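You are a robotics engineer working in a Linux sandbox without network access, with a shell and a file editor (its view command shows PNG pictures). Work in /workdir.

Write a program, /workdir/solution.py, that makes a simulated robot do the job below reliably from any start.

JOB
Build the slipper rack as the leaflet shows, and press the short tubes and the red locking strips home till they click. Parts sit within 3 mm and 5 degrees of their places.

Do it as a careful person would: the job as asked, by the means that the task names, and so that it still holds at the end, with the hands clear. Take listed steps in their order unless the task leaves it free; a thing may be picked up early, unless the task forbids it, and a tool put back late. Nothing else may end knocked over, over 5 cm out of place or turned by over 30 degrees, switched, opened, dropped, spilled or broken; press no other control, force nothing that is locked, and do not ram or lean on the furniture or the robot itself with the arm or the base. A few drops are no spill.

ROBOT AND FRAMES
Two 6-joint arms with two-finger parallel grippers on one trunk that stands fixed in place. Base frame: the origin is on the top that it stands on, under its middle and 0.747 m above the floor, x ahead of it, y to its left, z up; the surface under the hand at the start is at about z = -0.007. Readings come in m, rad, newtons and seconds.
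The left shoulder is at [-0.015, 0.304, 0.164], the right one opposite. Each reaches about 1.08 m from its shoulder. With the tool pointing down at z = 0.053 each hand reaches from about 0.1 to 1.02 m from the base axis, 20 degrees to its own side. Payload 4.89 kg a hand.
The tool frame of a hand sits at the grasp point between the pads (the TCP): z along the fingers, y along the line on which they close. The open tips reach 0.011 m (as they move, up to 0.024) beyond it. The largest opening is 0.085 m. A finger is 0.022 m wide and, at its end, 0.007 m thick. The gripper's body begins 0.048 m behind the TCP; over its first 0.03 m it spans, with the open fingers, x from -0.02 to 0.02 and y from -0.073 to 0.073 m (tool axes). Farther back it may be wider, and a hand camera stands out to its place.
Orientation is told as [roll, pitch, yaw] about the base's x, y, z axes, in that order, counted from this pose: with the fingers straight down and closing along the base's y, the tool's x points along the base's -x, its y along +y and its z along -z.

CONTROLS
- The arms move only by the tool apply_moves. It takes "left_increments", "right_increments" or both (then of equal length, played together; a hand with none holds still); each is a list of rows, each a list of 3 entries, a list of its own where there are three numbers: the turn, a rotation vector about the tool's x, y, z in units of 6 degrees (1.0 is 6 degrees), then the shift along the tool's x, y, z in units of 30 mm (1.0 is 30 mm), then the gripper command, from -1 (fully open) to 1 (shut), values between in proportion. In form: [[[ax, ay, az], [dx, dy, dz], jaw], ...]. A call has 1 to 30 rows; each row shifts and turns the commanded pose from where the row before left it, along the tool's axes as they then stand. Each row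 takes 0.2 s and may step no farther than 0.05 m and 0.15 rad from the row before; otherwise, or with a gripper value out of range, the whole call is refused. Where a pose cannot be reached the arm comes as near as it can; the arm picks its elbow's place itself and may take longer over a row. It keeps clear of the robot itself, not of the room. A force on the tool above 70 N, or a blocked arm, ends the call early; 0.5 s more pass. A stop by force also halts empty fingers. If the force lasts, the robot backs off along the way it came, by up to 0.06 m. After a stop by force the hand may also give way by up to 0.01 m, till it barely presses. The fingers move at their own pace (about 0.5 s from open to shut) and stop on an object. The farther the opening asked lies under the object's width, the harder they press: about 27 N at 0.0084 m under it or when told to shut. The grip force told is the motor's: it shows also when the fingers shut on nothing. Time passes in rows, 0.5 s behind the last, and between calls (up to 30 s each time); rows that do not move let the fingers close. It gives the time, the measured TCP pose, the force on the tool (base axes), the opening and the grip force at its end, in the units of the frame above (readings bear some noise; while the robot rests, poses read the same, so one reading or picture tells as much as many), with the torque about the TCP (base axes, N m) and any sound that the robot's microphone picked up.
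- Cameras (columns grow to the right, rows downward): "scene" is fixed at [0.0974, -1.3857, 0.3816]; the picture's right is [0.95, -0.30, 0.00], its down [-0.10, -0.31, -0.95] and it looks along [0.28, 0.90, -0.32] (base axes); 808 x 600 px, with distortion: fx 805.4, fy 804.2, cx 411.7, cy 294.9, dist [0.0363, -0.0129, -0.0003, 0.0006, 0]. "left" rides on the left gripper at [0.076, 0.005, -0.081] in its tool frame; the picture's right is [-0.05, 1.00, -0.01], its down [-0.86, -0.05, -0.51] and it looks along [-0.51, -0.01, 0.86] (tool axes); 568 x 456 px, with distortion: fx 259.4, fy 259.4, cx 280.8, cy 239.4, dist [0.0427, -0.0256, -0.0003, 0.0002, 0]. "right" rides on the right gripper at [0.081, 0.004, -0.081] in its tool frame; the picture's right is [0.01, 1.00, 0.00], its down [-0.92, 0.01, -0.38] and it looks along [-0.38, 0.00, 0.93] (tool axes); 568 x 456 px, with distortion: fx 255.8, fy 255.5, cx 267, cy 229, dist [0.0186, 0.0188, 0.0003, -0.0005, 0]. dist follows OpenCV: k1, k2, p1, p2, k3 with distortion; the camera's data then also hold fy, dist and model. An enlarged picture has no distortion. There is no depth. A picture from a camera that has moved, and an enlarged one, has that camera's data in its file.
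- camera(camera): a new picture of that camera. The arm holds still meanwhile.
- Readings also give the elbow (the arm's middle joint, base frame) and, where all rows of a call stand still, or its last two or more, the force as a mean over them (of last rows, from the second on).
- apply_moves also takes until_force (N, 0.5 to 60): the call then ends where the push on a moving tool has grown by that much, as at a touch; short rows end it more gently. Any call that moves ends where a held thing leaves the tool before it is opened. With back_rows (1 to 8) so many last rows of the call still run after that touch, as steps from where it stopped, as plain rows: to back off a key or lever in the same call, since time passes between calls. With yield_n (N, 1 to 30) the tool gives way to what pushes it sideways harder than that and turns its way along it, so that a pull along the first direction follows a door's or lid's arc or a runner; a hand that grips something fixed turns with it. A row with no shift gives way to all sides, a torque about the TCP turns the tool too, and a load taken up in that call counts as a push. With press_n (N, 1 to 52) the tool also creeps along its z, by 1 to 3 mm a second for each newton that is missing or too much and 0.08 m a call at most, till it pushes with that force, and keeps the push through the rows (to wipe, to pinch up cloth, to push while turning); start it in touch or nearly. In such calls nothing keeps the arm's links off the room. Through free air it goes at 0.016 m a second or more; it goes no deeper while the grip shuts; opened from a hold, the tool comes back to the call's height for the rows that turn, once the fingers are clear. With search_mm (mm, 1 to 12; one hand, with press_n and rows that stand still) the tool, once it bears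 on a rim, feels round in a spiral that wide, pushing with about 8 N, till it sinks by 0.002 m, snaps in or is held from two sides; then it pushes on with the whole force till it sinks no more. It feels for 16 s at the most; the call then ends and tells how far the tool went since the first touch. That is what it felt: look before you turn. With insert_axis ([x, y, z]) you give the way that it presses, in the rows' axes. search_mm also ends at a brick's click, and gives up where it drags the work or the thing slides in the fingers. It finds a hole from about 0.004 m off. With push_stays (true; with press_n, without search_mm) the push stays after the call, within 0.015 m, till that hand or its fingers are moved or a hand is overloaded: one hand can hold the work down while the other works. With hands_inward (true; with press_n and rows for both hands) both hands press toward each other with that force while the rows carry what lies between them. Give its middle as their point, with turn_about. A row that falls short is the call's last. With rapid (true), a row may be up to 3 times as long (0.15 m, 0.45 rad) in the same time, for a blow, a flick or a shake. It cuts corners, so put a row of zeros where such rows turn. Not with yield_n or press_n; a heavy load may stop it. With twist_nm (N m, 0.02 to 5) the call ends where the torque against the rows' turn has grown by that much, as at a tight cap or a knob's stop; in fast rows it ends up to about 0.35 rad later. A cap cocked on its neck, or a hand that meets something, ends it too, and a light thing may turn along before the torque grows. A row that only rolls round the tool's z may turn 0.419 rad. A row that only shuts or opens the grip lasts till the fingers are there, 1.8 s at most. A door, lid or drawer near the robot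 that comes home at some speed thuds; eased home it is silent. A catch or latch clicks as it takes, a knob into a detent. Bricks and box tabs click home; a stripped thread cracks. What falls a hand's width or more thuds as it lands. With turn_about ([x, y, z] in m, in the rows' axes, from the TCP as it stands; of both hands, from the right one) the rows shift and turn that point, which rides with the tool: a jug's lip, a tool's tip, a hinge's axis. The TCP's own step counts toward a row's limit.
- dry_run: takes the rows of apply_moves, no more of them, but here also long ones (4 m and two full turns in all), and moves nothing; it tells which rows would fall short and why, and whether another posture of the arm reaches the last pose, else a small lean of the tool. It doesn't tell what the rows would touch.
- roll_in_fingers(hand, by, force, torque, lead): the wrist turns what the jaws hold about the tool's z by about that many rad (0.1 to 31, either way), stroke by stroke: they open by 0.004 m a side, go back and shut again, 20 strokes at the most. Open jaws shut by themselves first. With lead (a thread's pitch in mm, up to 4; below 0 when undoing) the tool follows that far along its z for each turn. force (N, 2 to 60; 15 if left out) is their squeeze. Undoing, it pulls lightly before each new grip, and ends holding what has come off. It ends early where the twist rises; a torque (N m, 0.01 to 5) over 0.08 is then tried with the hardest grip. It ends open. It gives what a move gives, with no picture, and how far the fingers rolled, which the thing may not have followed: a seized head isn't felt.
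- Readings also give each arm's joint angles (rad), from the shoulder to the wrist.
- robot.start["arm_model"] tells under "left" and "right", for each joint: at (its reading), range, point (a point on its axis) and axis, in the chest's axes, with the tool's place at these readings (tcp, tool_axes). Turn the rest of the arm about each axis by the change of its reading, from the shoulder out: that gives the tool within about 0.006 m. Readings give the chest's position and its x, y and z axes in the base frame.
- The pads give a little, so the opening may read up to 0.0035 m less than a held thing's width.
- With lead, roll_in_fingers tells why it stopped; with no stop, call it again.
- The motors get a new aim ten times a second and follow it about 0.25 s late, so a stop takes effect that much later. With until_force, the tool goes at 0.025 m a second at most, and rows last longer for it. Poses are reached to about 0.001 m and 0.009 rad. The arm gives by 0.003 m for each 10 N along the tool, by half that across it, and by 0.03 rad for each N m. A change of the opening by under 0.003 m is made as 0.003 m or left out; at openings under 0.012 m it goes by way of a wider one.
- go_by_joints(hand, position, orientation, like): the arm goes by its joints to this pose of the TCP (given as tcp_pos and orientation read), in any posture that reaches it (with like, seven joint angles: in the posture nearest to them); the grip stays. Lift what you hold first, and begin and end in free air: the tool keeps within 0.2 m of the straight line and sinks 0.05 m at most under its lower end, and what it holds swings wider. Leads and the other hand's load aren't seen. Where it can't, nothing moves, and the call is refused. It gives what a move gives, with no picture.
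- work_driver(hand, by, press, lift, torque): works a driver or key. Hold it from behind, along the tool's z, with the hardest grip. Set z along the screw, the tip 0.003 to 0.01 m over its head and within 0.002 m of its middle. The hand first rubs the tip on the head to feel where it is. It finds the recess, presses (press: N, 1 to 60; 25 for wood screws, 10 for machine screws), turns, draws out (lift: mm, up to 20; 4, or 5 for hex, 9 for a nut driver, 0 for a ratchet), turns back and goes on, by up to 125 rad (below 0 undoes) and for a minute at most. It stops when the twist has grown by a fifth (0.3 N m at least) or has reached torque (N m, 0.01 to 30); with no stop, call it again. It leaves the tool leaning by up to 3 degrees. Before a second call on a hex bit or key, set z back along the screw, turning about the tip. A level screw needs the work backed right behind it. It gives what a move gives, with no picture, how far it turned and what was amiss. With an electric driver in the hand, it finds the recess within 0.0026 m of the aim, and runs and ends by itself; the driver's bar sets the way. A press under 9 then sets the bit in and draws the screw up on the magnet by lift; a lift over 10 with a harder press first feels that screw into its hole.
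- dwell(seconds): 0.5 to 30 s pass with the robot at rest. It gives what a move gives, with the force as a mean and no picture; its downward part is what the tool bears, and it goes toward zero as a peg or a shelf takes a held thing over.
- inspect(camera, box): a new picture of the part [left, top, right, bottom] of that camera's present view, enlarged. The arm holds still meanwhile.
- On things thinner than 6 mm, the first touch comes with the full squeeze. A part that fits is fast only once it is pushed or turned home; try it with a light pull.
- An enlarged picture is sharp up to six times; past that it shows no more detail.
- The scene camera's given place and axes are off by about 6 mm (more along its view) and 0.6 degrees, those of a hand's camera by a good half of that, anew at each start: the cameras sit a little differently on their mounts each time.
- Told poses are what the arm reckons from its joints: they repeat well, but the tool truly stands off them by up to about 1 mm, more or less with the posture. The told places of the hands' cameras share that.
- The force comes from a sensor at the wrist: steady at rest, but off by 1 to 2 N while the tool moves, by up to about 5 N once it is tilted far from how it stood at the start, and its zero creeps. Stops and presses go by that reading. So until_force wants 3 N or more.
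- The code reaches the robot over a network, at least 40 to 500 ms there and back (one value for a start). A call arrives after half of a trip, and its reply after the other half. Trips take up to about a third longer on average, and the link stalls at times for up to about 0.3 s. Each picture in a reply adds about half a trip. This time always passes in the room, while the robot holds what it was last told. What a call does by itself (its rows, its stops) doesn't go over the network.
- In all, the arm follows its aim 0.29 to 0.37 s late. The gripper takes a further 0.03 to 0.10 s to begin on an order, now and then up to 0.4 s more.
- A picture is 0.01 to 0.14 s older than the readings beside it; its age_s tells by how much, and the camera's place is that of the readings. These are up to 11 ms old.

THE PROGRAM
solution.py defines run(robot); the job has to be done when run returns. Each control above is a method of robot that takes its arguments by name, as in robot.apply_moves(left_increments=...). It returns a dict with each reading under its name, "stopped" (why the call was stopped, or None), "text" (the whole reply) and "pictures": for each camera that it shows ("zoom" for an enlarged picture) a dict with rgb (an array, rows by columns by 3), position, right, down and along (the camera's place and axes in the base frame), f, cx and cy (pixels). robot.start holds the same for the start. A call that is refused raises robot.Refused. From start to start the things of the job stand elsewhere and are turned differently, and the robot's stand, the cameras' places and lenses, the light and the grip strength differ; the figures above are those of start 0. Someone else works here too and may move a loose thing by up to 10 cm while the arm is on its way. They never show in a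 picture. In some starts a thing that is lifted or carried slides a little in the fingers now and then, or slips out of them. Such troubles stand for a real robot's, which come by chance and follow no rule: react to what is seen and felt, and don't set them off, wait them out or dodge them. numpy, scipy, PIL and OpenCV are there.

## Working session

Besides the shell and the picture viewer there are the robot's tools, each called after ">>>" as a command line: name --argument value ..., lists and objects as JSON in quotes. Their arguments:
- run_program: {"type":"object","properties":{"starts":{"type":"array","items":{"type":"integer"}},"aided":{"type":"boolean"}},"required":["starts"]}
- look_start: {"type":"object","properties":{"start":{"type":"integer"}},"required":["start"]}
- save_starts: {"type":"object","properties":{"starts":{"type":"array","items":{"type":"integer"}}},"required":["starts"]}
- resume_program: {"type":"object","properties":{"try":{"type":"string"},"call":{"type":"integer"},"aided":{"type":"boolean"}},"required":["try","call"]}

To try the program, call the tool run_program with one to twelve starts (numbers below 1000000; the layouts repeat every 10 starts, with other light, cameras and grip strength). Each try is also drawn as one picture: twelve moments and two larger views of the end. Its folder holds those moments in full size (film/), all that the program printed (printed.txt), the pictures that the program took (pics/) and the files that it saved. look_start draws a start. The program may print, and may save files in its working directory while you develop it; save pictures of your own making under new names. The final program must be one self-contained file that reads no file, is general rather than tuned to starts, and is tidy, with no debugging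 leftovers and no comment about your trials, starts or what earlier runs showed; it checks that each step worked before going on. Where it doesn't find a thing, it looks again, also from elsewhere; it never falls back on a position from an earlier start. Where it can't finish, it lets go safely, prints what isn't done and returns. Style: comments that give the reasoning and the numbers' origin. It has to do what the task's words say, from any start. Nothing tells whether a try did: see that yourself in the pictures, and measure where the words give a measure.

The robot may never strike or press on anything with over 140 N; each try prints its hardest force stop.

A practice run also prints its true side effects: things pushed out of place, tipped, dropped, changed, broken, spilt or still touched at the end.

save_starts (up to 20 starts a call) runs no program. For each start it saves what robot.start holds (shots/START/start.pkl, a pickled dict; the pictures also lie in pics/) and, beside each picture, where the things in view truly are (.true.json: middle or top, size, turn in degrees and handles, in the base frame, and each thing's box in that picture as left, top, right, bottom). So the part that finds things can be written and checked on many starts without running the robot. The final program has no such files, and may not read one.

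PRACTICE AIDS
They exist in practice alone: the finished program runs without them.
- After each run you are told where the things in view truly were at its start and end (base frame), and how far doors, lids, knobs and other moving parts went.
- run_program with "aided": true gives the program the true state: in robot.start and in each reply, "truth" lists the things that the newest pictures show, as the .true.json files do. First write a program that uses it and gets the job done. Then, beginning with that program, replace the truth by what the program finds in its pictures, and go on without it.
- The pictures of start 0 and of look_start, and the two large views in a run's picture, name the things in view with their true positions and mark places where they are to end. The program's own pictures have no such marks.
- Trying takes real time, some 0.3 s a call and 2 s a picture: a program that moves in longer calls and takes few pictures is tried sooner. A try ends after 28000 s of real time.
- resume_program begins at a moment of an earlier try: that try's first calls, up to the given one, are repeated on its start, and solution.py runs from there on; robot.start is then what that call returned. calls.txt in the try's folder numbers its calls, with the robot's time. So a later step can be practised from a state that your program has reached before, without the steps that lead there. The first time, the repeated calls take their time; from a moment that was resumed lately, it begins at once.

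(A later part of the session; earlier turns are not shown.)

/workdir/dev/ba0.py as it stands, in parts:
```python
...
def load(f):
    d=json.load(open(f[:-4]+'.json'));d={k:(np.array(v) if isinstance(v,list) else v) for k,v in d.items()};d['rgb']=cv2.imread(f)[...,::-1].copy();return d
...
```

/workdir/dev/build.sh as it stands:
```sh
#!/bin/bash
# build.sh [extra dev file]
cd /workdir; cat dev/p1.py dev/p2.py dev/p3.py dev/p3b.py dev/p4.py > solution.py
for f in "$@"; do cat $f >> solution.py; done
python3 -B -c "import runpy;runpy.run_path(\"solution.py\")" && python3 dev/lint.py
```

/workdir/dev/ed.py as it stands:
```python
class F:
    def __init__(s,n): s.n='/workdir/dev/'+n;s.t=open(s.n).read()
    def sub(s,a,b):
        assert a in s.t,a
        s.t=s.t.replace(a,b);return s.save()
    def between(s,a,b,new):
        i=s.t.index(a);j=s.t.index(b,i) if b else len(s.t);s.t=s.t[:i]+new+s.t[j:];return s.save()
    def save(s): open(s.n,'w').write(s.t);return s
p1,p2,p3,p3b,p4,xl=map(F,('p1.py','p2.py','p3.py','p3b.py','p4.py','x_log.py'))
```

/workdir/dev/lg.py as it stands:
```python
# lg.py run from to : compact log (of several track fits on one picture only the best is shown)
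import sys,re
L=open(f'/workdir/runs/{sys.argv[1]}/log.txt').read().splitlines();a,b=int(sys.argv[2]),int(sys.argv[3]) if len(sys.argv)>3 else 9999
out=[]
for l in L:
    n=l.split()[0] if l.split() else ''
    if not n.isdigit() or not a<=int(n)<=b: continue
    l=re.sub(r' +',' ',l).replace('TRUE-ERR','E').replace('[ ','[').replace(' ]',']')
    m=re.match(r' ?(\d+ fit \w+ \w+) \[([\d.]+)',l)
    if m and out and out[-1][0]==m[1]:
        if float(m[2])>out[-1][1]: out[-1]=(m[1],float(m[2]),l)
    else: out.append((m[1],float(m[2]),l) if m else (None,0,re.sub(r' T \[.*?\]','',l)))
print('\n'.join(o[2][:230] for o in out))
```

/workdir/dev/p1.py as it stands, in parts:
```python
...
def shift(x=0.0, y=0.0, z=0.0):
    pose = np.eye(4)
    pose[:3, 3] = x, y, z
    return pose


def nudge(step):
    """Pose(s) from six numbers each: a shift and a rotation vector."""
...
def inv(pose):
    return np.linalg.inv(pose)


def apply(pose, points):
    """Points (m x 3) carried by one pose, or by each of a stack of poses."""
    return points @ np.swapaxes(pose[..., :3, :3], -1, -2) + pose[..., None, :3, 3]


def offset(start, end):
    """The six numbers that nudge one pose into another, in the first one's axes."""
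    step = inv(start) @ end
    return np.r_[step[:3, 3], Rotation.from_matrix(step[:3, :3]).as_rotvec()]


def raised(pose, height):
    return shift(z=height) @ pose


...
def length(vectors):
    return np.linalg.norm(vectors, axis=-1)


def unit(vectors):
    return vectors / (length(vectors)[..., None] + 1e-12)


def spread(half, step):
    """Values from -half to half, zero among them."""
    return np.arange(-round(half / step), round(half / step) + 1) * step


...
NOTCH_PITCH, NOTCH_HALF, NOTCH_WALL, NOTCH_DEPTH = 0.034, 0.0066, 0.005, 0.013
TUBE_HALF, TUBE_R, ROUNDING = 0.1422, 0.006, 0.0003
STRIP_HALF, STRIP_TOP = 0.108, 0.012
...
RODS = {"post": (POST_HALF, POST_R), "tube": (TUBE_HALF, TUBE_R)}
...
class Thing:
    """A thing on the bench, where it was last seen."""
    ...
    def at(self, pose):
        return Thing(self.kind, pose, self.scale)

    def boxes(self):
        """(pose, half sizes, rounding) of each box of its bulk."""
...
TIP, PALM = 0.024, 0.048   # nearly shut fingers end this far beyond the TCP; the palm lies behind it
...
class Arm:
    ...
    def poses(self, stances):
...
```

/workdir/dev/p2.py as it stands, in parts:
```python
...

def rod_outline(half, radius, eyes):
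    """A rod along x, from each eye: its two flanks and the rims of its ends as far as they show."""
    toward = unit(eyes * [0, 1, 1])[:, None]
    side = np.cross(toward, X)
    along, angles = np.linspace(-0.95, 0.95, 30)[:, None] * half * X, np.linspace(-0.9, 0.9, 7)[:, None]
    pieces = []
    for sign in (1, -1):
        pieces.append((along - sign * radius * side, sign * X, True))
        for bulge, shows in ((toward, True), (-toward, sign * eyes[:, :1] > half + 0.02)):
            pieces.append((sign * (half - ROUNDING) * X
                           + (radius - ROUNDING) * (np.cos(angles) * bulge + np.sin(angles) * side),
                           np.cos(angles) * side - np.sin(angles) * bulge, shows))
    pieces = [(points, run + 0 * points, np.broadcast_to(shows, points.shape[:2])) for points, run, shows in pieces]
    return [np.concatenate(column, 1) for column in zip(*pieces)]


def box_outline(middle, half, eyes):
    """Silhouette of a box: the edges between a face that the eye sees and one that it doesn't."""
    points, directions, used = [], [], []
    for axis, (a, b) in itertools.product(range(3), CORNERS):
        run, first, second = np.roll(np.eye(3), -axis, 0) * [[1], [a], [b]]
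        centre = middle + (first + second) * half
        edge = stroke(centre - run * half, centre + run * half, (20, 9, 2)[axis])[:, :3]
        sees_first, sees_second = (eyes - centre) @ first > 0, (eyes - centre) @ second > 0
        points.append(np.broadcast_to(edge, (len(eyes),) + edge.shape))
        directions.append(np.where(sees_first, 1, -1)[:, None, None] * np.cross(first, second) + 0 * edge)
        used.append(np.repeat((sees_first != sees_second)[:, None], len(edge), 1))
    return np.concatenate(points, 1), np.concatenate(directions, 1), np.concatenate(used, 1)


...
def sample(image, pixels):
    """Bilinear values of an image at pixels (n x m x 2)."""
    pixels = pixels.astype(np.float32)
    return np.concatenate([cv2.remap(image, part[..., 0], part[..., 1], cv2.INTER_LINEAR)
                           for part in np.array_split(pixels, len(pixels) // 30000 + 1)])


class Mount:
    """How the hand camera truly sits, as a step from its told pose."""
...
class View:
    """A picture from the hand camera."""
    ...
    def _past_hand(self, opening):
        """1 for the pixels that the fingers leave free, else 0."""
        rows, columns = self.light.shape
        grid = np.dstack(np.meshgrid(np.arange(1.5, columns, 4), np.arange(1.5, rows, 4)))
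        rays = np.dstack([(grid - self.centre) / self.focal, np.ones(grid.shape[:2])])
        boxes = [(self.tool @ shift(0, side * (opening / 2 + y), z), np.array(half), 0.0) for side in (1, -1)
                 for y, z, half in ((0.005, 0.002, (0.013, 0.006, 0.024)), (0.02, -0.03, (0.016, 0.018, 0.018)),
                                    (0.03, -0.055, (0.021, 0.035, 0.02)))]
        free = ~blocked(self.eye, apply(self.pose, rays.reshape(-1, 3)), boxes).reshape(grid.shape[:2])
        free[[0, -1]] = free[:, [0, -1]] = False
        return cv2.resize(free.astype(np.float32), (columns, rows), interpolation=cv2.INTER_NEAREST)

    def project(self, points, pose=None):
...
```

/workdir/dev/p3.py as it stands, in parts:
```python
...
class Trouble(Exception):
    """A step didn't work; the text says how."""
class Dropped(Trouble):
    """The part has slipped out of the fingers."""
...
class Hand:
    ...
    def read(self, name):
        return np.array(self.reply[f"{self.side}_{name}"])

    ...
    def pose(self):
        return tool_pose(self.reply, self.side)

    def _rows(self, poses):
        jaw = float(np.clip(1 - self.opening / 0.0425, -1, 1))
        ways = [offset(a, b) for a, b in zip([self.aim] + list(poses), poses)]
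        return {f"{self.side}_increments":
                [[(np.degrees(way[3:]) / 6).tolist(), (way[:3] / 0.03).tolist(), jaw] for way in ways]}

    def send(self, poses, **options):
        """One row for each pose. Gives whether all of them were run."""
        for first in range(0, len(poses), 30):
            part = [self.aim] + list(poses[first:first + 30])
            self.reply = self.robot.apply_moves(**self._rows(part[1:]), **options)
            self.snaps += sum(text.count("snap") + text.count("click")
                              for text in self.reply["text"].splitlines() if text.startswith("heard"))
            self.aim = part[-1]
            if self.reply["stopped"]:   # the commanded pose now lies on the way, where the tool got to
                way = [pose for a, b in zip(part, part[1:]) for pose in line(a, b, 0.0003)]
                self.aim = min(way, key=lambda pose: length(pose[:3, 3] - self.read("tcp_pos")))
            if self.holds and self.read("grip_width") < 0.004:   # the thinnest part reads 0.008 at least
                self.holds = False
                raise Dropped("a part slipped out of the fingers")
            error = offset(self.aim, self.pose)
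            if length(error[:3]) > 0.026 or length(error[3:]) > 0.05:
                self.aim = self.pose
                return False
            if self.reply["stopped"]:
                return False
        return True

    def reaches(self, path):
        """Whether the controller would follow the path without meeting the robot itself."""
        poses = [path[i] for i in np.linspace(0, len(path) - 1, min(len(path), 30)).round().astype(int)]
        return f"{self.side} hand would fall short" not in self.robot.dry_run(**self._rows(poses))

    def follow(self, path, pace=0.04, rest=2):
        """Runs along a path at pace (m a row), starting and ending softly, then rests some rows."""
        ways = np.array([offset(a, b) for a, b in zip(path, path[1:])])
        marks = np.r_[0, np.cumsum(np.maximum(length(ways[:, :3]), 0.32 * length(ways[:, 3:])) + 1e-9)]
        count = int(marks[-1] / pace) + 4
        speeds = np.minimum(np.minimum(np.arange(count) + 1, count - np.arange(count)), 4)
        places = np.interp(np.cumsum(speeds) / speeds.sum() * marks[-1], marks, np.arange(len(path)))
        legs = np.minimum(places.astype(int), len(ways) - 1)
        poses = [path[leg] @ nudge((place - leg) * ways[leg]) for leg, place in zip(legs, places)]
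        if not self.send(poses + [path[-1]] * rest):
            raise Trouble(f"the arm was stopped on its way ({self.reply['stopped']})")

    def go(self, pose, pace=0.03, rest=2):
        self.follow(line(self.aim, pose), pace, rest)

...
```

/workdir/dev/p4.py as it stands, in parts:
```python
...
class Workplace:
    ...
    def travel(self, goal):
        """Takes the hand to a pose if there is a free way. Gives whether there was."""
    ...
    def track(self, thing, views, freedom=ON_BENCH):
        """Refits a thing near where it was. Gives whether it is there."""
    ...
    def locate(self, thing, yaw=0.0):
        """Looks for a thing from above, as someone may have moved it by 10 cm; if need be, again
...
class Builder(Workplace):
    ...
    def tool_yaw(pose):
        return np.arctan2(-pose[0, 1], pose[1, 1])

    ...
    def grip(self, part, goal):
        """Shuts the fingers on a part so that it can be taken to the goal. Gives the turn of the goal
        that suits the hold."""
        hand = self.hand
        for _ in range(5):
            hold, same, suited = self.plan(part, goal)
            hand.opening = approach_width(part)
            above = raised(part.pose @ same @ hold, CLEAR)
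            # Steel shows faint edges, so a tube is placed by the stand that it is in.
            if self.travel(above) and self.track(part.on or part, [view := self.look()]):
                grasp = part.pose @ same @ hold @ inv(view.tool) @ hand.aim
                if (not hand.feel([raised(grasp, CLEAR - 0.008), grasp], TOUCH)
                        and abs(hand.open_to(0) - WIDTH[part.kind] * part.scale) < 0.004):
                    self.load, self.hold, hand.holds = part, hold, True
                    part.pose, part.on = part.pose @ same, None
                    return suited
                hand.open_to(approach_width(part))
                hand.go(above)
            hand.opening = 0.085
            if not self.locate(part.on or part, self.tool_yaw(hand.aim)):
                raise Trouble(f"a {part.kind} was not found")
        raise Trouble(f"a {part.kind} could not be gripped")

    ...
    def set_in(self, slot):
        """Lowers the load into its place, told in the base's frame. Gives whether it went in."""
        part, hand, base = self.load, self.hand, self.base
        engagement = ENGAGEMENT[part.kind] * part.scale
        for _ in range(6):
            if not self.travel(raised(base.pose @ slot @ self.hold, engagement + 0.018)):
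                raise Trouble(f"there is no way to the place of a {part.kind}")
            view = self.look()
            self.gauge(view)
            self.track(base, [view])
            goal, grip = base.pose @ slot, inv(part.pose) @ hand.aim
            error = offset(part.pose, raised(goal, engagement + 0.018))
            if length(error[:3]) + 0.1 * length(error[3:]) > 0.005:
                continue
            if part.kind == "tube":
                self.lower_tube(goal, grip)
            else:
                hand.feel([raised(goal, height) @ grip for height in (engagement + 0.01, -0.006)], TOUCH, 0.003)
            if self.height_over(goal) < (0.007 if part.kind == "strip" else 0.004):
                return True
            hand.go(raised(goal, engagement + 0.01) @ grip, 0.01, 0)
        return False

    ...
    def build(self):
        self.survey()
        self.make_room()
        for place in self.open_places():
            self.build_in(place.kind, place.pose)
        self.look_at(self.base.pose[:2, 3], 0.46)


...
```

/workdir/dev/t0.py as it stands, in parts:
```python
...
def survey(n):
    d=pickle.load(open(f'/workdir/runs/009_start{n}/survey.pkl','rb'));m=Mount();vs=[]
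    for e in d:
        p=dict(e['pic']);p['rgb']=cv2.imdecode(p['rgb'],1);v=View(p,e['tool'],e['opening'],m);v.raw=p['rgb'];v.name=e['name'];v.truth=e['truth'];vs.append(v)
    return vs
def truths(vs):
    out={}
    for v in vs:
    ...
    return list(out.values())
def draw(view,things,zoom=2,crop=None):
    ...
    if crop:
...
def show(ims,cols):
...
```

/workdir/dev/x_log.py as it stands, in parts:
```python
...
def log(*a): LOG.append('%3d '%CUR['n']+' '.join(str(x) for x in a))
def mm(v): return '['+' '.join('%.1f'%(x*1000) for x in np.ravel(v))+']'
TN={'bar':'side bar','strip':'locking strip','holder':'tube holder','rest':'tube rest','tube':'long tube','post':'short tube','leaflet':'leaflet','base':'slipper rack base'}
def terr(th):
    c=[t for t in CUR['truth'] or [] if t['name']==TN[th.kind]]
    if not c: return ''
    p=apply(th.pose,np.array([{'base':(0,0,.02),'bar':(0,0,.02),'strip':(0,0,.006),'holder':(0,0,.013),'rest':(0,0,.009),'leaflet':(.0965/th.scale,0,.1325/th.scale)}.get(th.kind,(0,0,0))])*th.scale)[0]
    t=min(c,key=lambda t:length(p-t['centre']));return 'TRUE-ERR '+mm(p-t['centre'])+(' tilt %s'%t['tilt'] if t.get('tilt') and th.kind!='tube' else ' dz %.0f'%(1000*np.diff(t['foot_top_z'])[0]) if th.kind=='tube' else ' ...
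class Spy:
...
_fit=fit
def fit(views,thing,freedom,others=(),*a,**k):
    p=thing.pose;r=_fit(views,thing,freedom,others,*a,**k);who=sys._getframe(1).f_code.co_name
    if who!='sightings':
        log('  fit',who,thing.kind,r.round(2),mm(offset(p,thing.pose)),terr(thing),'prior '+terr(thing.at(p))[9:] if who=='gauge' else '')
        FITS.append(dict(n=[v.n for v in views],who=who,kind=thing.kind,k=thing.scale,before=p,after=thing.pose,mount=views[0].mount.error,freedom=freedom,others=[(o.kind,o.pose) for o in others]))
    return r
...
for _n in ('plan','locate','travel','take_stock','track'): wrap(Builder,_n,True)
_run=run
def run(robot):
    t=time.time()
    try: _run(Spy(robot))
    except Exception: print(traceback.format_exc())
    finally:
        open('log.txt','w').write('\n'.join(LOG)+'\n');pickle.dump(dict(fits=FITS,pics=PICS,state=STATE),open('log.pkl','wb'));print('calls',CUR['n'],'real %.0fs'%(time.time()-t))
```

View /workdir/tmp/a.png

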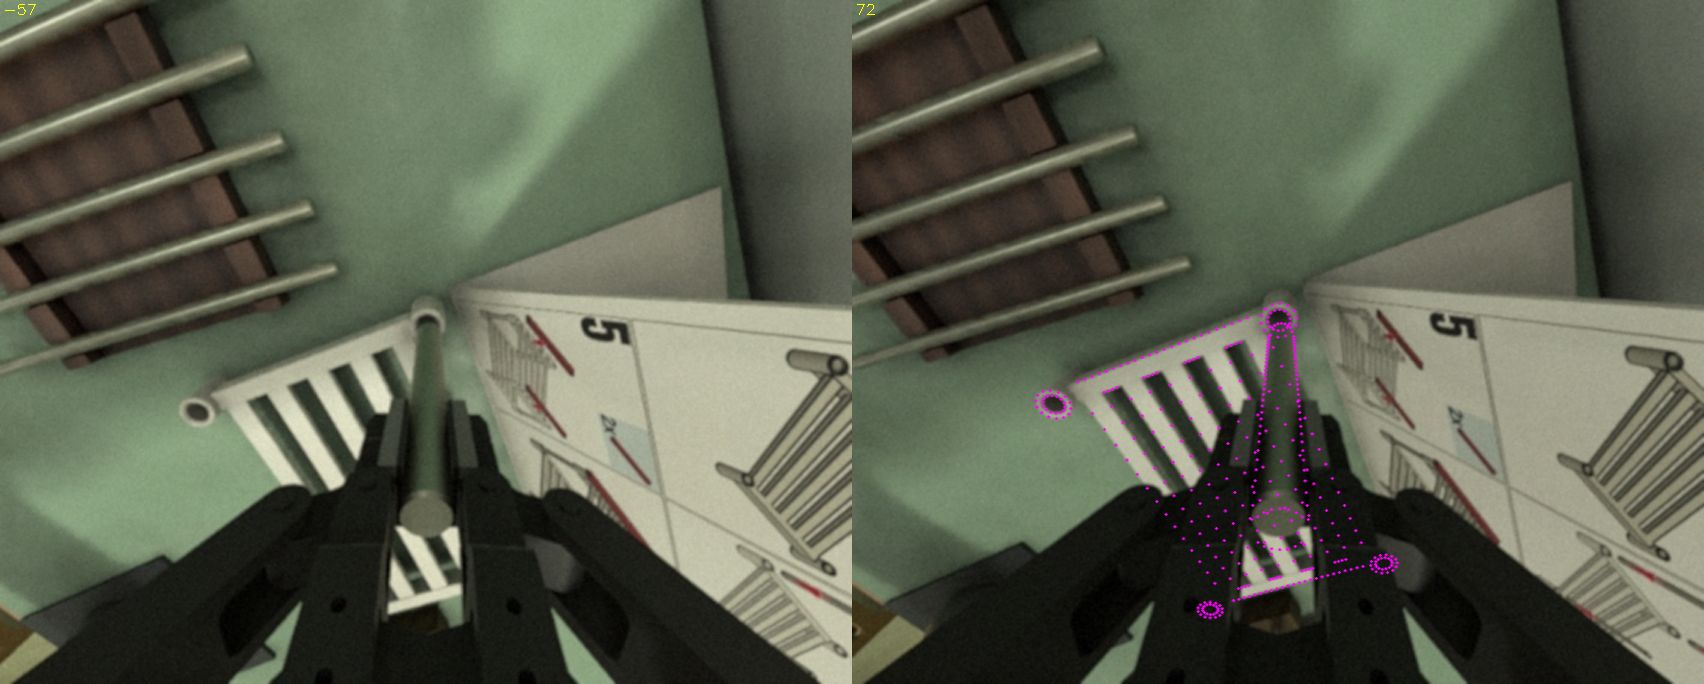

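```bash
cd /workdir
cat > tmp/e.py <<'E'
exec(open('/workdir/dev/ed.py').read())
p3.between('''    def send(self''','''    def reaches''','''    def send(self, poses, **options):
        """One row for each pose. Gives whether all of them were run."""
        for first in range(0, len(poses), 30):
            part = poses[first:first + 30]
            self.reply = self.robot.apply_moves(**self._rows(part), **options)
            self.snaps += sum(text.count("snap") + text.count("click")
                              for text in self.reply["text"].splitlines() if text.startswith("heard"))
            error = offset(part[-1], self.pose)
            # Even the hardest press bends the arm by less than this.
            arrived = not self.reply["stopped"] and length(error[:3]) < 0.03 and length(error[3:]) < 0.06
            self.aim = part[-1] if arrived else self.pose   # a stop moves the commanded pose to the tool
            if self.holds and self.read("grip_width") < 0.004:   # the thinnest part reads 0.008 at least
                self.holds = False
                raise Dropped("a part slipped out of the fingers")
            if not arrived:
                return False
        return True

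''')
p3.sub('''            raise Trouble(f"the arm was stopped on its way ({self.reply['stopped']})")
''','''            raise Trouble(f"the arm was stopped on its way ({self.reply['stopped']})")
        if rest:   # the tool rests at random around the commanded pose, so this keeps the aim from drifting
            self.aim = self.aim @ nudge(0.4 * offset(self.aim, self.pose))
''')
p4.sub('''                    self.load, self.hold, hand.holds = part, hold, True
                    part.pose, part.on = part.pose @ same, None
''','''                    part.pose, part.on = part.pose @ same, None
                    # The pads centre and align the part, but leave it as it lay within their plane.
                    self.hold = hold @ nudge(offset(part.pose @ hold, hand.pose) * [1, 0, 1, 0, 1, 0])
                    self.load, hand.holds = part, True
''')
p4.sub('''            self.gauge(view)
            self.track(base, [view])
''','''            self.gauge(view)
            if not self.track(base, [view]):
                if not self.locate(base, self.tool_yaw(hand.aim)):
                    raise Trouble("the base was lost from sight")
                continue
''')
p4.sub('''            error = offset(part.pose, raised(goal, engagement + 0.018))
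            if length(error[:3]) + 0.1 * length(error[3:]) > 0.005:
''','''            error = offset(part.pose, raised(goal, engagement + 0.018))
            if length(error[:3]) + 0.1 * length(error[3:]) > 0.007 + 0.001 * attempt:
''')
p4.sub('''        for _ in range(6):
            if not self.travel(raised(base.pose @ slot''','''        for attempt in range(8):
            if not self.travel(raised(base.pose @ slot''')
xl.sub('''_run=run
''','''_gauge=Builder.gauge;ZOOM=[]
def gauge(self,view):
    p=self.load;z=[];n=CUR['n'];tr=CUR['truth']
    if p.kind in RODS and ZOOMS:
        h=RODS[p.kind][0]*p.scale;e=view.project(apply(p.pose,np.array([[h,0,0],[-h,0,0]]) if p.kind=='post' else np.array([[-h,0,0],[-h+.05,0,0]])))
        c=e.mean(0);r=abs(e[0,1]-e[1,1])/2+25;H,W=view.light.shape;c[1]=np.clip(c[1],r,H-r)
        z=self.robot.inspect(camera='right',box=[int(c[0]-r*W/H),int(c[1]-r),int(c[0]+r*W/H),int(c[1]+r)])['pictures']['zoom']
        ZOOM.append(dict(n=n,pic={**z,'rgb':cv2.imencode('.png',np.asarray(z['rgb']))[1]},kind=p.kind,k=p.scale,pose=p.pose,truth=tr,mount=self.mount.error));PICS[CUR['n']]=PICS[n];CUR['truth']=tr
    return _gauge(self,view)
Builder.gauge=gauge;ZOOMS=True
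_run=run
''')
xl.sub("dict(fits=FITS,","dict(zoom=ZOOM,fits=FITS,")
xl.sub("FITS.append(dict(n=","FITS.append(dict(truth=CUR['truth'],n=")
E
python3 tmp/e.py; dev/build.sh dev/x_log.py
```

```text
NO ATTR {'append'}
unused ['PALM', 'best_near']
lines 1214 long [96, 478, 577, 605, 721, 876, 976, 1026, 1134]
```

>>> run_program --starts '[26,27]' --aided true

```text
start 26: the program ran to its end; ended at 556 s after 293 calls; force stops 0; side effects: none; picture: runs/015_start26/film.png
truly, at the start (base frame, m): slipper rack base middle [0.307, -0.337, 0.015], turned -96.0 degrees; side bar middle [0.324, -0.601, 0.015], turned -91.0 degrees; side bar middle [0.283, -0.653, 0.015], turned -89.0 degrees; long tube middle [0.382, 0.03, 0.012], turned 169.0 degrees; long tube middle [0.374, -0.01, 0.012], turned 169.0 degrees; long tube middle [0.366, -0.052, 0.012], turned 169.0 degrees; long tube middle [0.359, -0.09, 0.012], turned 169.0 degrees; long tube middle [0.351, -0.13, 0.012], turned 169.0 degrees; short tube middle [0.213, -0.535, 0.068], turned -134.0 degrees; short tube middle [0.257, -0.539, 0.068], turned 93.0 degrees; short tube middle [0.302, -0.543, 0.068], turned -131.0 degrees; short tube middle [0.346, -0.547, 0.068], turned -134.0 degrees; locking strip middle [0.273, -0.71, 0.001], turned -84.0 degrees; locking strip middle [0.23, -0.798, 0.001], turned -78.0 degrees; kitchen roll middle [0.351, -0.953, 0.11], turned 29.0 degrees; brown mailer left lid wing middle [0.253, -1.05, -0.003], turned to 0.0 degrees (shut 90.0, open 0.0)
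truly, at the end (base frame, m): slipper rack base middle [0.418, -0.342, 0.015], turned -96.0 degrees; side bar middle [0.431, -0.209, 0.147], turned -96.0 degrees; side bar middle [0.404, -0.476, 0.147], turned 84.0 degrees; long tube middle [0.352, -0.336, 0.153], turned 84.0 degrees; long tube middle [0.385, -0.339, 0.153], turned 84.0 degrees; long tube middle [0.417, -0.341, 0.153], turned -96.0 degrees; long tube middle [0.45, -0.346, 0.153], turned -96.0 degrees; long tube middle [0.483, -0.349, 0.153], turned -96.0 degrees; short tube middle [0.522, -0.218, 0.077], turned -22.0 degrees; short tube middle [0.496, -0.485, 0.077], turned -20.0 degrees; short tube middle [0.339, -0.2, 0.077], turned 116.0 degrees; short tube middle [0.313, -0.466, 0.077], turned 68.0 degrees; locking strip middle [0.404, -0.476, 0.166], turned 84.0 degrees; locking strip middle [0.431, -0.209, 0.166], turned 84.0 degrees; leaflet middle [0.615, -0.431, 0.128], turned -98.0 degrees; peg middle [0.391, 0.307, 0.007], turned -91.0 degrees
truly, parts that move: brown mailer left lid wing turns from 90 (shut) to 0 (open) degrees: 0 at the start, 0 to 0 on the way, 0 at the end; brown mailer left back ear turns from 90 (shut) to 0 (open) degrees: 0 at the start, 0 to 0 on the way, 0 at the end; brown mailer left inner wall turns from 90 (shut) to 0 (open) degrees: 0 at the start, 0 to 0 on the way, 0 at the end; brown mailer left wall top turns from 90 (shut) to 0 (open) degrees: 0 at the start, 0 to 0 on the way, 0 at the end; brown mailer left outer wall turns from 90 (shut) to 0 (open) degrees: 0 at the start, 0 to 0 on the way, 0 at the end
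calls 293 real 537s

start 27: the program ran to its end; ended at 353 s after 153 calls; force stops 0; side effects: none; picture: runs/015_start27/film.png
truly, at the start (base frame, m): slipper rack base middle [0.318, -0.366, 0.014], turned -76.0 degrees; side bar middle [0.363, -0.641, 0.014], turned -90.0 degrees; side bar middle [0.389, -0.689, 0.014], turned -88.0 degrees; long tube middle [0.245, 0.02, 0.012], turned -179.0 degrees; long tube middle [0.245, -0.019, 0.012], turned -179.0 degrees; long tube middle [0.246, -0.059, 0.012], turned -179.0 degrees; long tube middle [0.247, -0.097, 0.012], turned -179.0 degrees; long tube middle [0.248, -0.136, 0.012], turned -179.0 degrees; short tube middle [0.281, -0.587, 0.065], turned -9.0 degrees; short tube middle [0.324, -0.585, 0.065], turned 167.0 degrees; short tube middle [0.366, -0.583, 0.065], turned -26.0 degrees; short tube middle [0.409, -0.582, 0.065], turned 24.0 degrees; locking strip middle [0.314, -0.747, 0.001], turned -91.0 degrees; locking strip middle [0.35, -0.866, 0.001], turned -125.0 degrees; brown mailer left inner wall middle [0.235, -0.976, -0.003], turned to 0.0 degrees (shut 90.0, open 0.0); brown mailer left wall top middle [0.23, -1.01, -0.003], turned to 0.0 degrees (shut 90.0, open 0.0)
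truly, at the end (base frame, m): slipper rack base middle [0.356, -0.345, 0.014], turned -76.0 degrees; side bar middle [0.364, -0.641, 0.014], turned -85.0 degrees; side bar middle [0.325, -0.22, 0.14], turned -76.0 degrees; long tube middle [0.245, 0.02, 0.012], turned -179.0 degrees; long tube middle [0.245, -0.019, 0.012], turned -179.0 degrees; long tube middle [0.246, -0.059, 0.012], turned -179.0 degrees; long tube middle [0.247, -0.097, 0.012], turned -179.0 degrees; long tube middle [0.248, -0.136, 0.012], turned -179.0 degrees; short tube middle [0.41, -0.199, 0.073], turned -154.0 degrees; short tube middle [0.472, -0.448, 0.073], turned 21.0 degrees; short tube middle [0.239, -0.242, 0.073], turned -175.0 degrees; short tube middle [0.301, -0.49, 0.073], turned -123.0 degrees; locking strip middle [0.314, -0.747, 0.001], turned -91.0 degrees; locking strip middle [0.35, -0.866, 0.001], turned -125.0 degrees; tube holder middle [0.345, -0.584, 0.007], turned -88.0 degrees; leaflet middle [0.594, -0.366, 0.128], turned -89.0 degrees
truly, parts that move: brown mailer left inner wall turns from 90 (shut) to 0 (open) degrees: 0 at the start, 0 to 0 on the way, 0 at the end; brown mailer left wall top turns from 90 (shut) to 0 (open) degrees: 0 at the start, 0 to 0 on the way, 0 at the end
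Not done: a part slipped out of the fingers
calls 153 real 320s
```

```bash
cd /workdir
python3 dev/lg.py 015_start27 125; python3 dev/lg.py 015_start27 0 124 | grep -E "gauge|heard|FAILED|press_on|locate"; echo; python3 dev/lg.py 015_start26 0 | grep -E "gauge|heard|FAILED|press_on|locate"
```

```text
126 fit track base [0.96] [0.0 0.7 0.3 0.3 -0.2 -3.1] E [-0.2 0.7 -0.7] 
126 fit track post [0.89] [0.5 -3.0 -3.1 -0.4 1.1 5.5] E [0.6 -0.2 -0.6] 
126 > build_in bar [0.0 128.1 124.4]
128 hold [-15.8 0.0 32.0] stance [[-1.04, 0.39, 0.1, -0.0, 1.57, -1.07], [0.23, 0.29, 0.23, 0.0, 1.57, -0.01]]
132 fit track bar [1.] [0.0 -0.2 -0.0 0.0 0.0 -0.7] E [0.2 0.5 -1.0] 
133 mv [373.8 -689.3 25.8] F [0.3 0.2 0.3] w [34.3] 
135 > set_in [-0.0 128.1 124.4]
139 fit gauge bar [0.76] [0.4 0.6 -0.8 -0.6 2.7 -1.2] E [0.3 1.2 -1.7] prior [-0.0 0.5 -0.8]
139 fit track base [0.99] [-0.0 1.0 0.5 1.4 1.1 0.1] E [-0.4 1.7 -0.6] 
140 mv [310.1 -223.8 152.1] F [0.1 0.3 1.4] w [24.1] row 15 : F by as muc
143 fit track base [0.96] [0.3 -0.1 0.0 1.1 0.4 0.1] E [-0.1 1.6 -1.0] 
143 fit track bar [0.95] [0.4 0.1 -0.2 -4.0 -4.8 -0.5] E [0.5 0.9 -2.0] 
143 > build_in bar [0.0 -128.1 124.4]
145 hold [-15.8 0.0 32.0] stance [[-1.03, 0.34, 0.1, 0.0, 1.57, -1.03], [-0.53, 0.32, 0.23, -0.0, 1.57, 2.37]]
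148 fit track bar [1.] [0.1 -0.3 -0.0 0.0 0.0 -1.2] E [-0.2 0.4 -1.0] 
149 mv [347.1 -640.6 25.2] F [0.1 0.2 0.4] w [34.3] 
151 > set_in [0.0 -128.1 124.4]
153 mv [346.7 -640.2 194.0] F [-0.1 0.7 -0.4] w [0.0] row 6 : the held thing left the tool; the commanded pose is now the measured one
 52 fit gauge post [0.86] [-1.0 0.6 0.4 0.0 7.3 -0.5] E [0.2 -0.3 0.2] prior [-0.5 -0.0 1.2]
 56 mv [411.9 -199.8 113.0] F [-3.9 -3.6 31.2] w [14.3] ['heard: snap'] 
 74 fit gauge post [0.95] [0.4 0.6 0.2 0.0 12.2 -0.6] E [-0.2 -0.1 -0.2] prior [-0.7 0.3 -0.6]
 78 mv [473.5 -448.9 111.2] F [-4.7 1.6 30.9] w [14.7] ['heard: snap'] 
 96 fit gauge post [0.95] [-0.9 0.5 -0.3 0.0 7.2 -0.4] E [-0.6 -0.8 -1.0] prior [-0.6 -0.2 -0.1]
100 mv [241.0 -241.7 111.6] F [-4.1 0.1 33.5] w [14.3] ['heard: snap'] 
118 fit gauge post [0.97] [-0.1 0.6 -0.0 0.0 3.0 -0.2] E [0.6 -0.3 -0.4] prior [0.3 0.2 -0.2]
122 mv [302.0 -491.2 110.8] F [-4.7 4. 31.6] w [14.7] ['heard: snap'] 

 58 fit gauge post [0.8] [-1.4 -0.3 0.4 -0.0 11.7 -0.1] E [-0.4 -1.0 0.2] prior [-0.4 -1.4 1.6]
 62 mv [522.6 -220.2 122.3] F [-2.9 -0.3 29.2] w [15.2] ['heard: snap'] 
 79 fit gauge post [0.95] [-0.6 -0.5 -0.7 -0.0 15.8 0.1] E [-0.9 -1.2 0.2] prior [-0.1 -0.8 0.8]
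 83 mv [497.0 -486.2 118.5] F [-3. 0.5 30.4] w [15.2] ['heard: snap'] 
100 fit gauge post [0.9] [-1.0 -0.3 0.0 -0.0 4.1 -0.4] E [-0.6 -0.3 -0.2] prior [-0.4 -0.4 0.8]
103 mv [338.7 -201.8 118.6] F [-2.6 0. 22.3] w [15.2] ['heard: snap'] 
120 fit gauge post [0.95] [-0.9 -0.4 -0.7 -0.0 5.4 -0.1] E [-1.1 -0.5 -0.1] prior [-0.4 -0.6 0.8]
124 mv [313.8 -468.1 114.0] F [-1.2 2.5 22.7] w [15.2] ['heard: snap'] 
140 fit gauge bar [0.78] [0.9 -0.6 -1.0 0.8 2.0 -0.3] E [-0.2 -0.6 0.2] prior [-1.1 0.2 1.2]
156 fit gauge bar [0.88] [0.8 -0.5 -1.2 0.8 1.5 -0.7] E [-0.4 0.3 0.4] prior [0.4 -0.3 1.6]
174 fit gauge tube [0.91] [0.8 -0.3 0.0 -0.0 0.1 1.4] E [-0.2 -0.0 0.6] dz 14 prior [-0.7 -0.8 0.6] dz 14
191 fit gauge tube [0.96] [0.0 -0.6 -0.0 -0.0 -0.0 1.3] E [0.1 0.5 1.6] dz 14 prior [-0.5 0.5 1.6] dz 14
209 fit gauge tube [0.65] [-1.0 -0.3 -0.0 -0.0 -0.0 1.8] E [-1.0 -4.2 1.1] dz 15 prior [-0.7 -5.1 1.1] dz 15
228 fit gauge tube [0.87] [-0.5 -0.4 -0.0 -0.0 -0.0 1.5] E [-0.4 0.0 1.3] dz 16 prior [-0.1 -0.5 1.3] dz 16
245 fit gauge tube [0.87] [-0.1 -0.5 0.0 -0.0 0.0 1.1] E [-0.8 -0.4 1.7] dz 15 prior [-0.3 -0.6 1.7] dz 15
261 fit gauge strip [0.85] [0.4 -0.6 -0.9 0.3 -6.6 -0.0] E [0.6 -0.3 0.4] prior [0.3 0.3 1.3]
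265 > press_on 
271 mv [431.1 -209.0 195.5] F [-2.8 -1.1 21.] w [0.0] ['heard: snap'] 
286 fit gauge strip [0.8] [0.1 -0.7 -0.5 0.2 -1.0 -2.8] E [0.0 -0.6 -0.2] tilt 1 prior [-0.0 0.0 0.4] tilt 1
287 mv [378.2 -472.9 185.3] F [0.9 -0.4 -1.9] w [25.3] ['heard: snap'] row 10 : F by as muc
```

```bash
cd /workdir; cat > dev/z.py <<'E'
exec(open('/workdir/dev/t0.py').read())
def zooms(run):
    L=pickle.load(open(f'/workdir/runs/{run}/log.pkl','rb'));out=[]
    for z in L['zoom']:
        p=dict(z['pic']);p['rgb']=cv2.imdecode(p['rgb'],1);m=Mount();m.error=z['mount'];v=View(p,*L['pics'][z['n']],m);v.raw=p['rgb'];v.z=z;v.n=z['n'];v.thing=Thing(z['kind'],z['pose'],z['k']);out.append(v)
    return out
E
cat > tmp/a.py <<'E'
exec(open('/workdir/dev/z.py').read())
a=zooms('015_start26');b=zooms('015_start27')
vs=[a[0],a[2],b[1],b[3],a[4],a[6]]
print([(v.raw.shape,v.focal) for v in vs])
ims=[draw(v,[v.thing] if i%2 else [],0.8) for i,v in enumerate(vs)]
show([im[:,im.shape[1]//2-130:im.shape[1]//2+130] for im in ims],6)
E
python3 tmp/a.py
```

```text
[((453, 568, 3), array([592.5, 592.5])), ((453, 568, 3), array([568.4, 568.4])), ((453, 568, 3), array([635., 635.])), ((453, 568, 3), array([638., 638.])), ((453, 568, 3), array([634.3, 634.3])), ((453, 568, 3), array([645.1, 645.1]))]
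```

View /workdir/tmp/a.png

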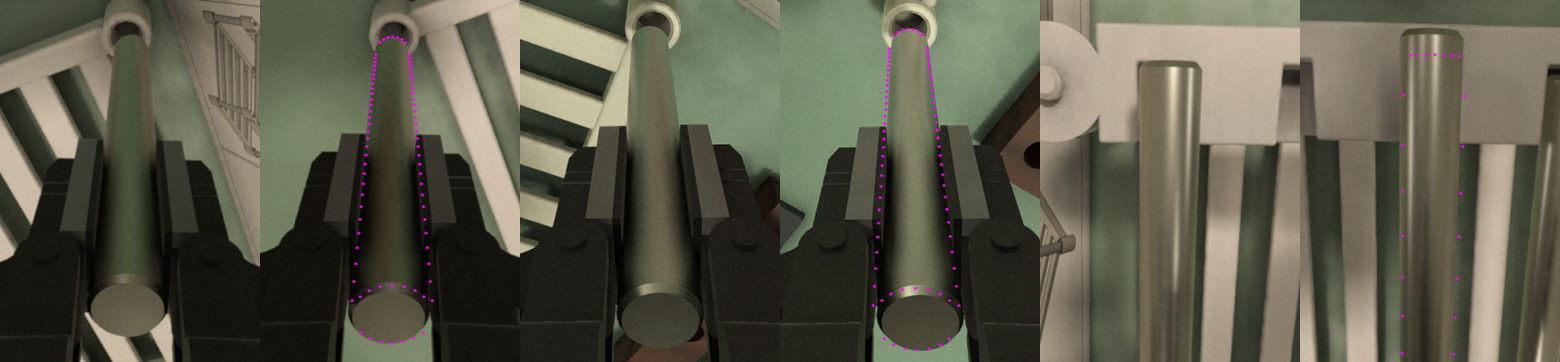

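```bash
cd /workdir; cat > tmp/a.py <<'E'
exec(open('/workdir/dev/z.py').read())
vs=zooms('015_start26')+zooms('015_start27')
np.set_printoptions(precision=1,suppress=True,linewidth=200)
for v in vs:
    rod=v.thing;half,radius=np.multiply(RODS[rod.kind],rod.scale)
    eye=apply(inv(rod.pose),v.eye[None])[0];toward=unit(eye*[0,1,1]);ang=np.linspace(-.8,.8,9)[:,None]
    ring=radius*(np.cos(ang)*toward+np.sin(ang)*np.cross(toward,X))
    for sign in (1,-1):
        along=np.arange(0,half+.05,.0002);px=v.project(apply(rod.pose,(sign*along[:,None,None]*X+ring).reshape(-1,3))).reshape(len(along),-1,2)
        H,W=v.light.shape;ins=((px>3)&(px<[W-4,H-4])).all((1,2))
        if ins.sum()<50: continue
        img=cv2.GaussianBlur(v.rgb,(0,0),.8)
        run=unit(np.gradient(px,axis=0));ch=length(sample(img,px+run)-sample(img,px-run))/2/sample(v.light,px)
        c=np.median(ch,1)*ins
        pk=[i for i in range(1,len(c)-1) if c[i]==c[max(0,i-3):i+4].max() and c[i]>0.03]
        body=c[along<half-.008]
        print(v.n,rod.kind,sign,'body max %.3f'%body.max(),' '.join('%.1f:%.2f'%((along[i]-half)*1000,c[i]) for i in pk[:6]))
E
python3 tmp/a.py
```

```text
57 post 1 body max 0.021 -2.0:0.06 -0.2:0.06 11.0:0.05
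57 post -1 body max 0.012 3.8:0.24 10.2:0.04 12.8:0.03 17.8:0.05 20.4:0.10 22.6:0.15
78 post 1 body max 0.019 -0.8:0.06 1.0:0.06
78 post -1 body max 0.010 0.2:0.25 1.8:0.27 12.2:0.04 15.2:0.08 21.8:0.31 39.2:0.11
99 post 1 body max 0.027 -1.0:0.05 1.6:0.05
99 post -1 body max 0.013 -2.0:0.12 -0.4:0.14 8.6:0.03 10.8:0.04 12.4:0.04 15.0:0.04
119 post 1 body max 0.025 -1.0:0.03 1.2:0.10
119 post -1 body max 0.014 0.4:0.30 5.4:0.06 7.6:0.07 9.6:0.07 13.4:0.17 14.6:0.19
173 tube -1 body max nan -2.2:0.11 -1.2:0.22 4.4:0.10
190 tube -1 body max nan -1.4:0.10 -0.4:0.23 4.4:0.08
208 tube -1 body max nan 2.8:0.12 3.8:0.21 4.6:0.15
227 tube -1 body max nan -0.8:0.11 0.2:0.17 4.0:0.17
244 tube -1 body max nan -1.2:0.13 -0.2:0.19 5.0:0.13
51 post 1 body max 0.026 -2.8:0.07 -1.0:0.11
51 post -1 body max 0.010 3.2:0.18 20.2:0.16 21.6:0.18 22.8:0.20 24.4:0.18 34.2:0.03
73 post 1 body max 0.034 -42.6:0.03 -1.0:0.05 0.8:0.11
73 post -1 body max 0.011 0.4:0.17 2.2:0.26 15.2:0.10 18.6:0.10 19.8:0.13 21.0:0.15
95 post 1 body max 0.033 -40.2:0.03 -1.2:0.05 0.8:0.08 10.4:0.03
95 post -1 body max 0.011 1.4:0.17 6.8:0.03 14.8:0.08 16.2:0.08 19.2:0.08 25.4:0.30
117 post 1 body max 0.026 -0.4:0.06 1.2:0.12
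117 post -1 body max 0.010 -1.0:0.27 0.2:0.29 10.2:0.09 12.6:0.13 14.4:0.14 17.6:0.08/workdir/tmp/a.py:13: RuntimeWarning: divide by zero encountered in divide
  run=unit(np.gradient(px,axis=0));ch=length(sample(img,px+run)-sample(img,px-run))/2/sample(v.light,px)
/workdir/tmp/a.py:13: RuntimeWarning: invalid value encountered in divide
  run=unit(np.gradient(px,axis=0));ch=length(sample(img,px+run)-sample(img,px-run))/2/sample(v.light,px)
```

```bash
cd /workdir; cat > tmp/e.py <<'E'
exec(open('/workdir/dev/ed.py').read())
p1.sub("TUBE_HALF, TUBE_R, ROUNDING = 0.1422, 0.006, 0.0003","TUBE_HALF, TUBE_R, CHAMFER = 0.1422, 0.006, 0.001")
p2.between('''def rod_outline''','''def box_outline''','''def rod_outline(half, radius, eyes):
    """A rod along x, from each eye: its two flanks and the rims of its ends as far as they show."""
    toward = unit(eyes * [0, 1, 1])[:, None]
    side = np.cross(toward, X)
    front, back = np.linspace(-0.9, 0.9, 7)[:, None], np.linspace(1.2, 2 * np.pi - 1.2, 13)[:, None]
    pieces = []
    for sign in (1, -1):
        pieces.append((np.linspace(-0.95, 0.95, 30)[:, None] * half * X - sign * radius * side, sign * X, True))
        beyond = sign * eyes[:, :1] - half
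        hidden = -beyond > length(eyes[:, None, 1:])   # the chamfer faces away from the eye
        for x, r, angles, shows in ((half - CHAMFER, radius, front, hidden), (half, radius - CHAMFER, front, ~hidden),
                                    (half, radius - CHAMFER, back, beyond > 0.3 * length(eyes[:, None, 1:]))):
            pieces.append((sign * x * X + r * (np.cos(angles) * toward + np.sin(angles) * side),
                           np.cos(angles) * side - np.sin(angles) * toward, shows))
    pieces = [(points, run + 0 * points, np.broadcast_to(shows, points.shape[:2])) for points, run, shows in pieces]
    return [np.concatenate(column, 1) for column in zip(*pieces)]


''')
p2.sub('''(0.03, -0.055, (0.021, 0.035, 0.02)))]
''','''(0.033, -0.055, (0.021, 0.032, 0.02)))]
        boxes.append((self.tool @ shift(z=-PALM - 0.02), np.array([0.021, 0.073, 0.02]), 0.0))
''')
p2.sub('''def fit(views''','''def place_by_ends(view, rod, freedom):
    """Moves a rod, as little as its freedom suggests, so that its ends lie where they show: at the
    first edge that is met on the way out along it. Edges behind it can't mislead this."""
    half, radius = np.multiply(RODS[rod.kind], rod.scale)
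    eye = apply(inv(rod.pose), view.eye[None])[0]
    toward, angles = unit(eye * [0, 1, 1]), np.linspace(-0.8, 0.8, 9)[:, None]
    ring = radius * (np.cos(angles) * toward + np.sin(angles) * np.cross(toward, X))
    effects, misses = [], []
    for sign in (1, -1):
        rim = sign * (half - CHAMFER) * X + ring
        ray = unit(rim[4] - eye)
        across = unit(sign * (X - ray[0] * ray))
        steps = spread(0.018, 0.0001)   # across the line of sight
        pixels = view.project(apply(rod.pose, rim + (steps / across[0])[:, None, None] * X))
        run = unit(pixels[-1] - pixels[0])
        change = np.median(length(sample(view.rgb, pixels + run) - sample(view.rgb, pixels - run))
                           * sample(view.open, pixels) / (sample(view.light, pixels) + 1), 1)
        # Along the steel the colour changes by 5 % in two pixels at most, at an end by 10 to 60 %.
        edges = np.flatnonzero((change[:-1] > np.quantile(change, 0.2) + 0.07) & (np.diff(change) < 0))
        if len(edges):
            effects.append(np.r_[across, np.cross(rim[4], across)] * freedom)
            misses.append(steps[edges[0]])
    if misses:
        rod.pose = rod.pose @ nudge(np.linalg.pinv(effects) @ misses * freedom)


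def fit(views''')
E
python3 tmp/e.py
cat > tmp/a.py <<'E'
exec(open('/workdir/dev/z.py').read())
vs=zooms('015_start26')+zooms('015_start27')
np.set_printoptions(precision=1,suppress=True,linewidth=200)
rng=np.random.default_rng(0);ims=[]
FREE=(0.005,0.0005,0.005,0.001,0.05,0.003)
def g(v,rod):
    for _ in range(2):
        place_by_ends(v,rod,FREE)
        s=fit([v],rod,FREE,(),(0.002,0.0015,0.001,0.0005))[0]
    return s
for v in vs:
    p0=v.thing.pose;rod=v.thing.at(p0);s=g(v,rod);ref=rod.pose
    tr=min([t for t in v.z['truth'] if 'tube' in t['name']],key=lambda t:length(ref[:3,3]-t['centre']))
    errs=[];tcp=shift(*(inv(ref)@v.tool)[:3,3]);h=RODS[rod.kind][0]*rod.scale
    for i in range(8):
        r=rod.at(ref@tcp@nudge(rng.uniform(-1,1,6)*[.007,0,.007,0,.07,0])@inv(tcp));g(v,r);errs.append(max(length(apply(r.pose,np.array([[h,0,0],[-h,0,0]]))-apply(ref,np.array([[h,0,0],[-h,0,0]]))))*1000)
    print(v.n,rod.kind,'%.2f'%s,offset(p0,ref)*1000,'E',(ref[:3,3]-tr['centre'])*1000,np.array(errs))
    ims.append(draw(v,[rod],0.8))
show([im[:,im.shape[1]//2-70:im.shape[1]//2+70] for im in ims],13)
E
python3 tmp/a.py
```

```text
57 post 0.98 [ 0.  -0.5  1.3 -0.   2.6 -1.7] E [-0.2 -0.1  1.6] [0.1 0.1 0.1 0.1 0.1 0.1 0.1 0.1]
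78 post 1.00 [ 0.1 -0.6  0.2 -0.   3.8 -1.6] E [-0.5 -0.3  0.9] [0.  0.  0.  0.  0.  0.  0.  0.1]
99 post 0.98 [ 0.  -0.6 -0.2 -0.   3.7 -0.9] E [-1.  -0.4  0.8] [0.  0.  0.1 0.  0.  0.1 0.  0. ]
119 post 1.00 [-0.3 -0.6 -0.2 -0.   6.  -1.2] E [-0.8 -0.2  0.5] [0. 0. 0. 0. 0. 0. 0. 0.]
173 tube 0.95 [ 1.1 -0.5  0.7 -0.   6.   1.7] E [-0.1  0.3  1.3] [18.   4.9  6.4  2.7  2.   5.   2.9  3.8]
190 tube 0.90 [ 0.9 -0.1  5.5 -0.  51.1  0.3] E [-0.3  1.5  7.1] [ 1.6  3.1  6.6  0.6  3.6 11.8  8.1 10.6]
208 tube 1.00 [-3.9 -0.4  0.4 -0.   4.5  1.8] E [-0.8 -1.3  1.6] [ 0.9  8.9  7.2 14.3  2.7  7.2  1.5  6.7]
227 tube 1.00 [-0.2 -0.5  0.3 -0.   2.7  1.8] E [-0.5 -0.3  1.6] [ 6.1  6.6  3.8  6.2  8.2  7.6 10.7 16.1]
244 tube 1.00 [ 0.  -0.5 -0.  -0.  -0.7  1.3] E [-0.8 -0.6  1.6] [8.3 3.8 4.7 2.6 4.5 1.3 1.9 3.4]
51 post 0.98 [-1.7  0.6  0.4  0.   1.9  0.1] E [ 0.2 -0.2 -0.5] [0. 0. 0. 0. 0. 0. 0. 0.]
73 post 1.00 [ 0.6  0.6  0.8  0.   1.6 -0.2] E [0.3 0.3 0. ] [0.  0.  0.  0.  0.1 0.  0.  0. ]
95 post 0.98 [0.1 0.7 0.5 0.  1.6 0.4] E [ 0.2 -0.5  0. ] [0.  0.  0.1 0.  0.  0.  0.  0. ]
117 post 1.00 [0.3 0.6 0.  0.  2.4 0.6] E [ 0.7 -0.3  0. ] [0. 0. 0. 0. 0. 0. 0. 0.]
```

```bash
cd /workdir
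cat > tmp/a.py <<'E'
exec(open('/workdir/dev/t0.py').read())
KIT=('side bar','locking strip','tube holder','tube rest','long tube','short tube','slipper rack base')
for n in range(1,11):
    T=truths(survey(n))
    if n==1: print([t for t in T if t['name']=='locking strip'][0])
    for f in glob.glob(f'/workdir/shots/{n}/*.true.json')+glob.glob(f'/workdir/shots/{n}/pics/*.true.json'):
        j=json.load(open(f));j=j if isinstance(j,list) else j.get('things',[])
        T+=[t for t in j if t['name'] not in [u['name'] for u in T]]
    kit=[t for t in T if t['name'] in KIT];out=[]
    for t in T:
        if t['name'] in KIT+('leaflet',) or 'centre' not in t or 'foot_top_z' not in t: continue
        h=t['foot_top_z'][1]
        d,k=min((length(np.subtract(t['centre'],u['centre'])[:2]),u['name']) for u in kit)
        if (d<0.36 and h>0.06) or d<.15: out.append('%s %s h%.2f w%s: %.2f to %s'%(t['name'],t['centre'][:2],h,np.round(t.get('size',[0,0])[:2],2).tolist(),d,k))
    print(n,'; '.join(out))
E
python3 tmp/a.py
```

```text
{'name': 'locking strip', 'centre': [0.38, -0.689, -0.002], 'size': [0.026, 0.216, 0.012], 'yaw': -83.0, 'tilt': 0, 'foot_top_z': [-0.008, 0.004]}
1 
2 washing-up liquid [0.394, -0.872] h0.22 w[0.08, 0.05]: 0.18 to locking strip; kitchen roll [0.573, -0.957] h0.22 w[0.11, 0.11]: 0.35 to locking strip
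3 kitchen roll [0.415, -0.916] h0.22 w[0.11, 0.11]: 0.27 to locking strip; shine brush [0.316, 0.111] h0.03 w[0.17, 0.04]: 0.15 to long tube
4 shine brush [0.33, 0.039] h0.04 w[0.19, 0.05]: 0.11 to long tube
5 washing-up liquid [0.519, -0.903] h0.22 w[0.08, 0.05]: 0.24 to locking strip
6 kitchen roll [0.351, -0.953] h0.23 w[0.11, 0.11]: 0.20 to locking strip; kitchen roll [0.592, -0.815] h0.23 w[0.11, 0.11]: 0.34 to locking strip; shine brush [0.338, 0.127] h0.04 w[0.17, 0.04]: 0.11 to long tube
7 shine brush [0.318, 0.099] h0.04 w[0.19, 0.05]: 0.11 to long tube
8 kitchen roll [0.354, -0.968] h0.23 w[0.11, 0.11]: 0.20 to locking strip; shine brush [0.286, 0.09] h0.04 w[0.18, 0.04]: 0.13 to long tube
9 washing-up liquid [0.139, -0.843] h0.22 w[0.08, 0.05]: 0.19 to locking strip; kitchen roll [0.617, -0.745] h0.22 w[0.11, 0.11]: 0.28 to side bar
10 kitchen roll [0.596, 0.199] h0.22 w[0.11, 0.11]: 0.34 to long tube; washing-up liquid [0.102, -0.618] h0.22 w[0.08, 0.05]: 0.16 to short tube
```

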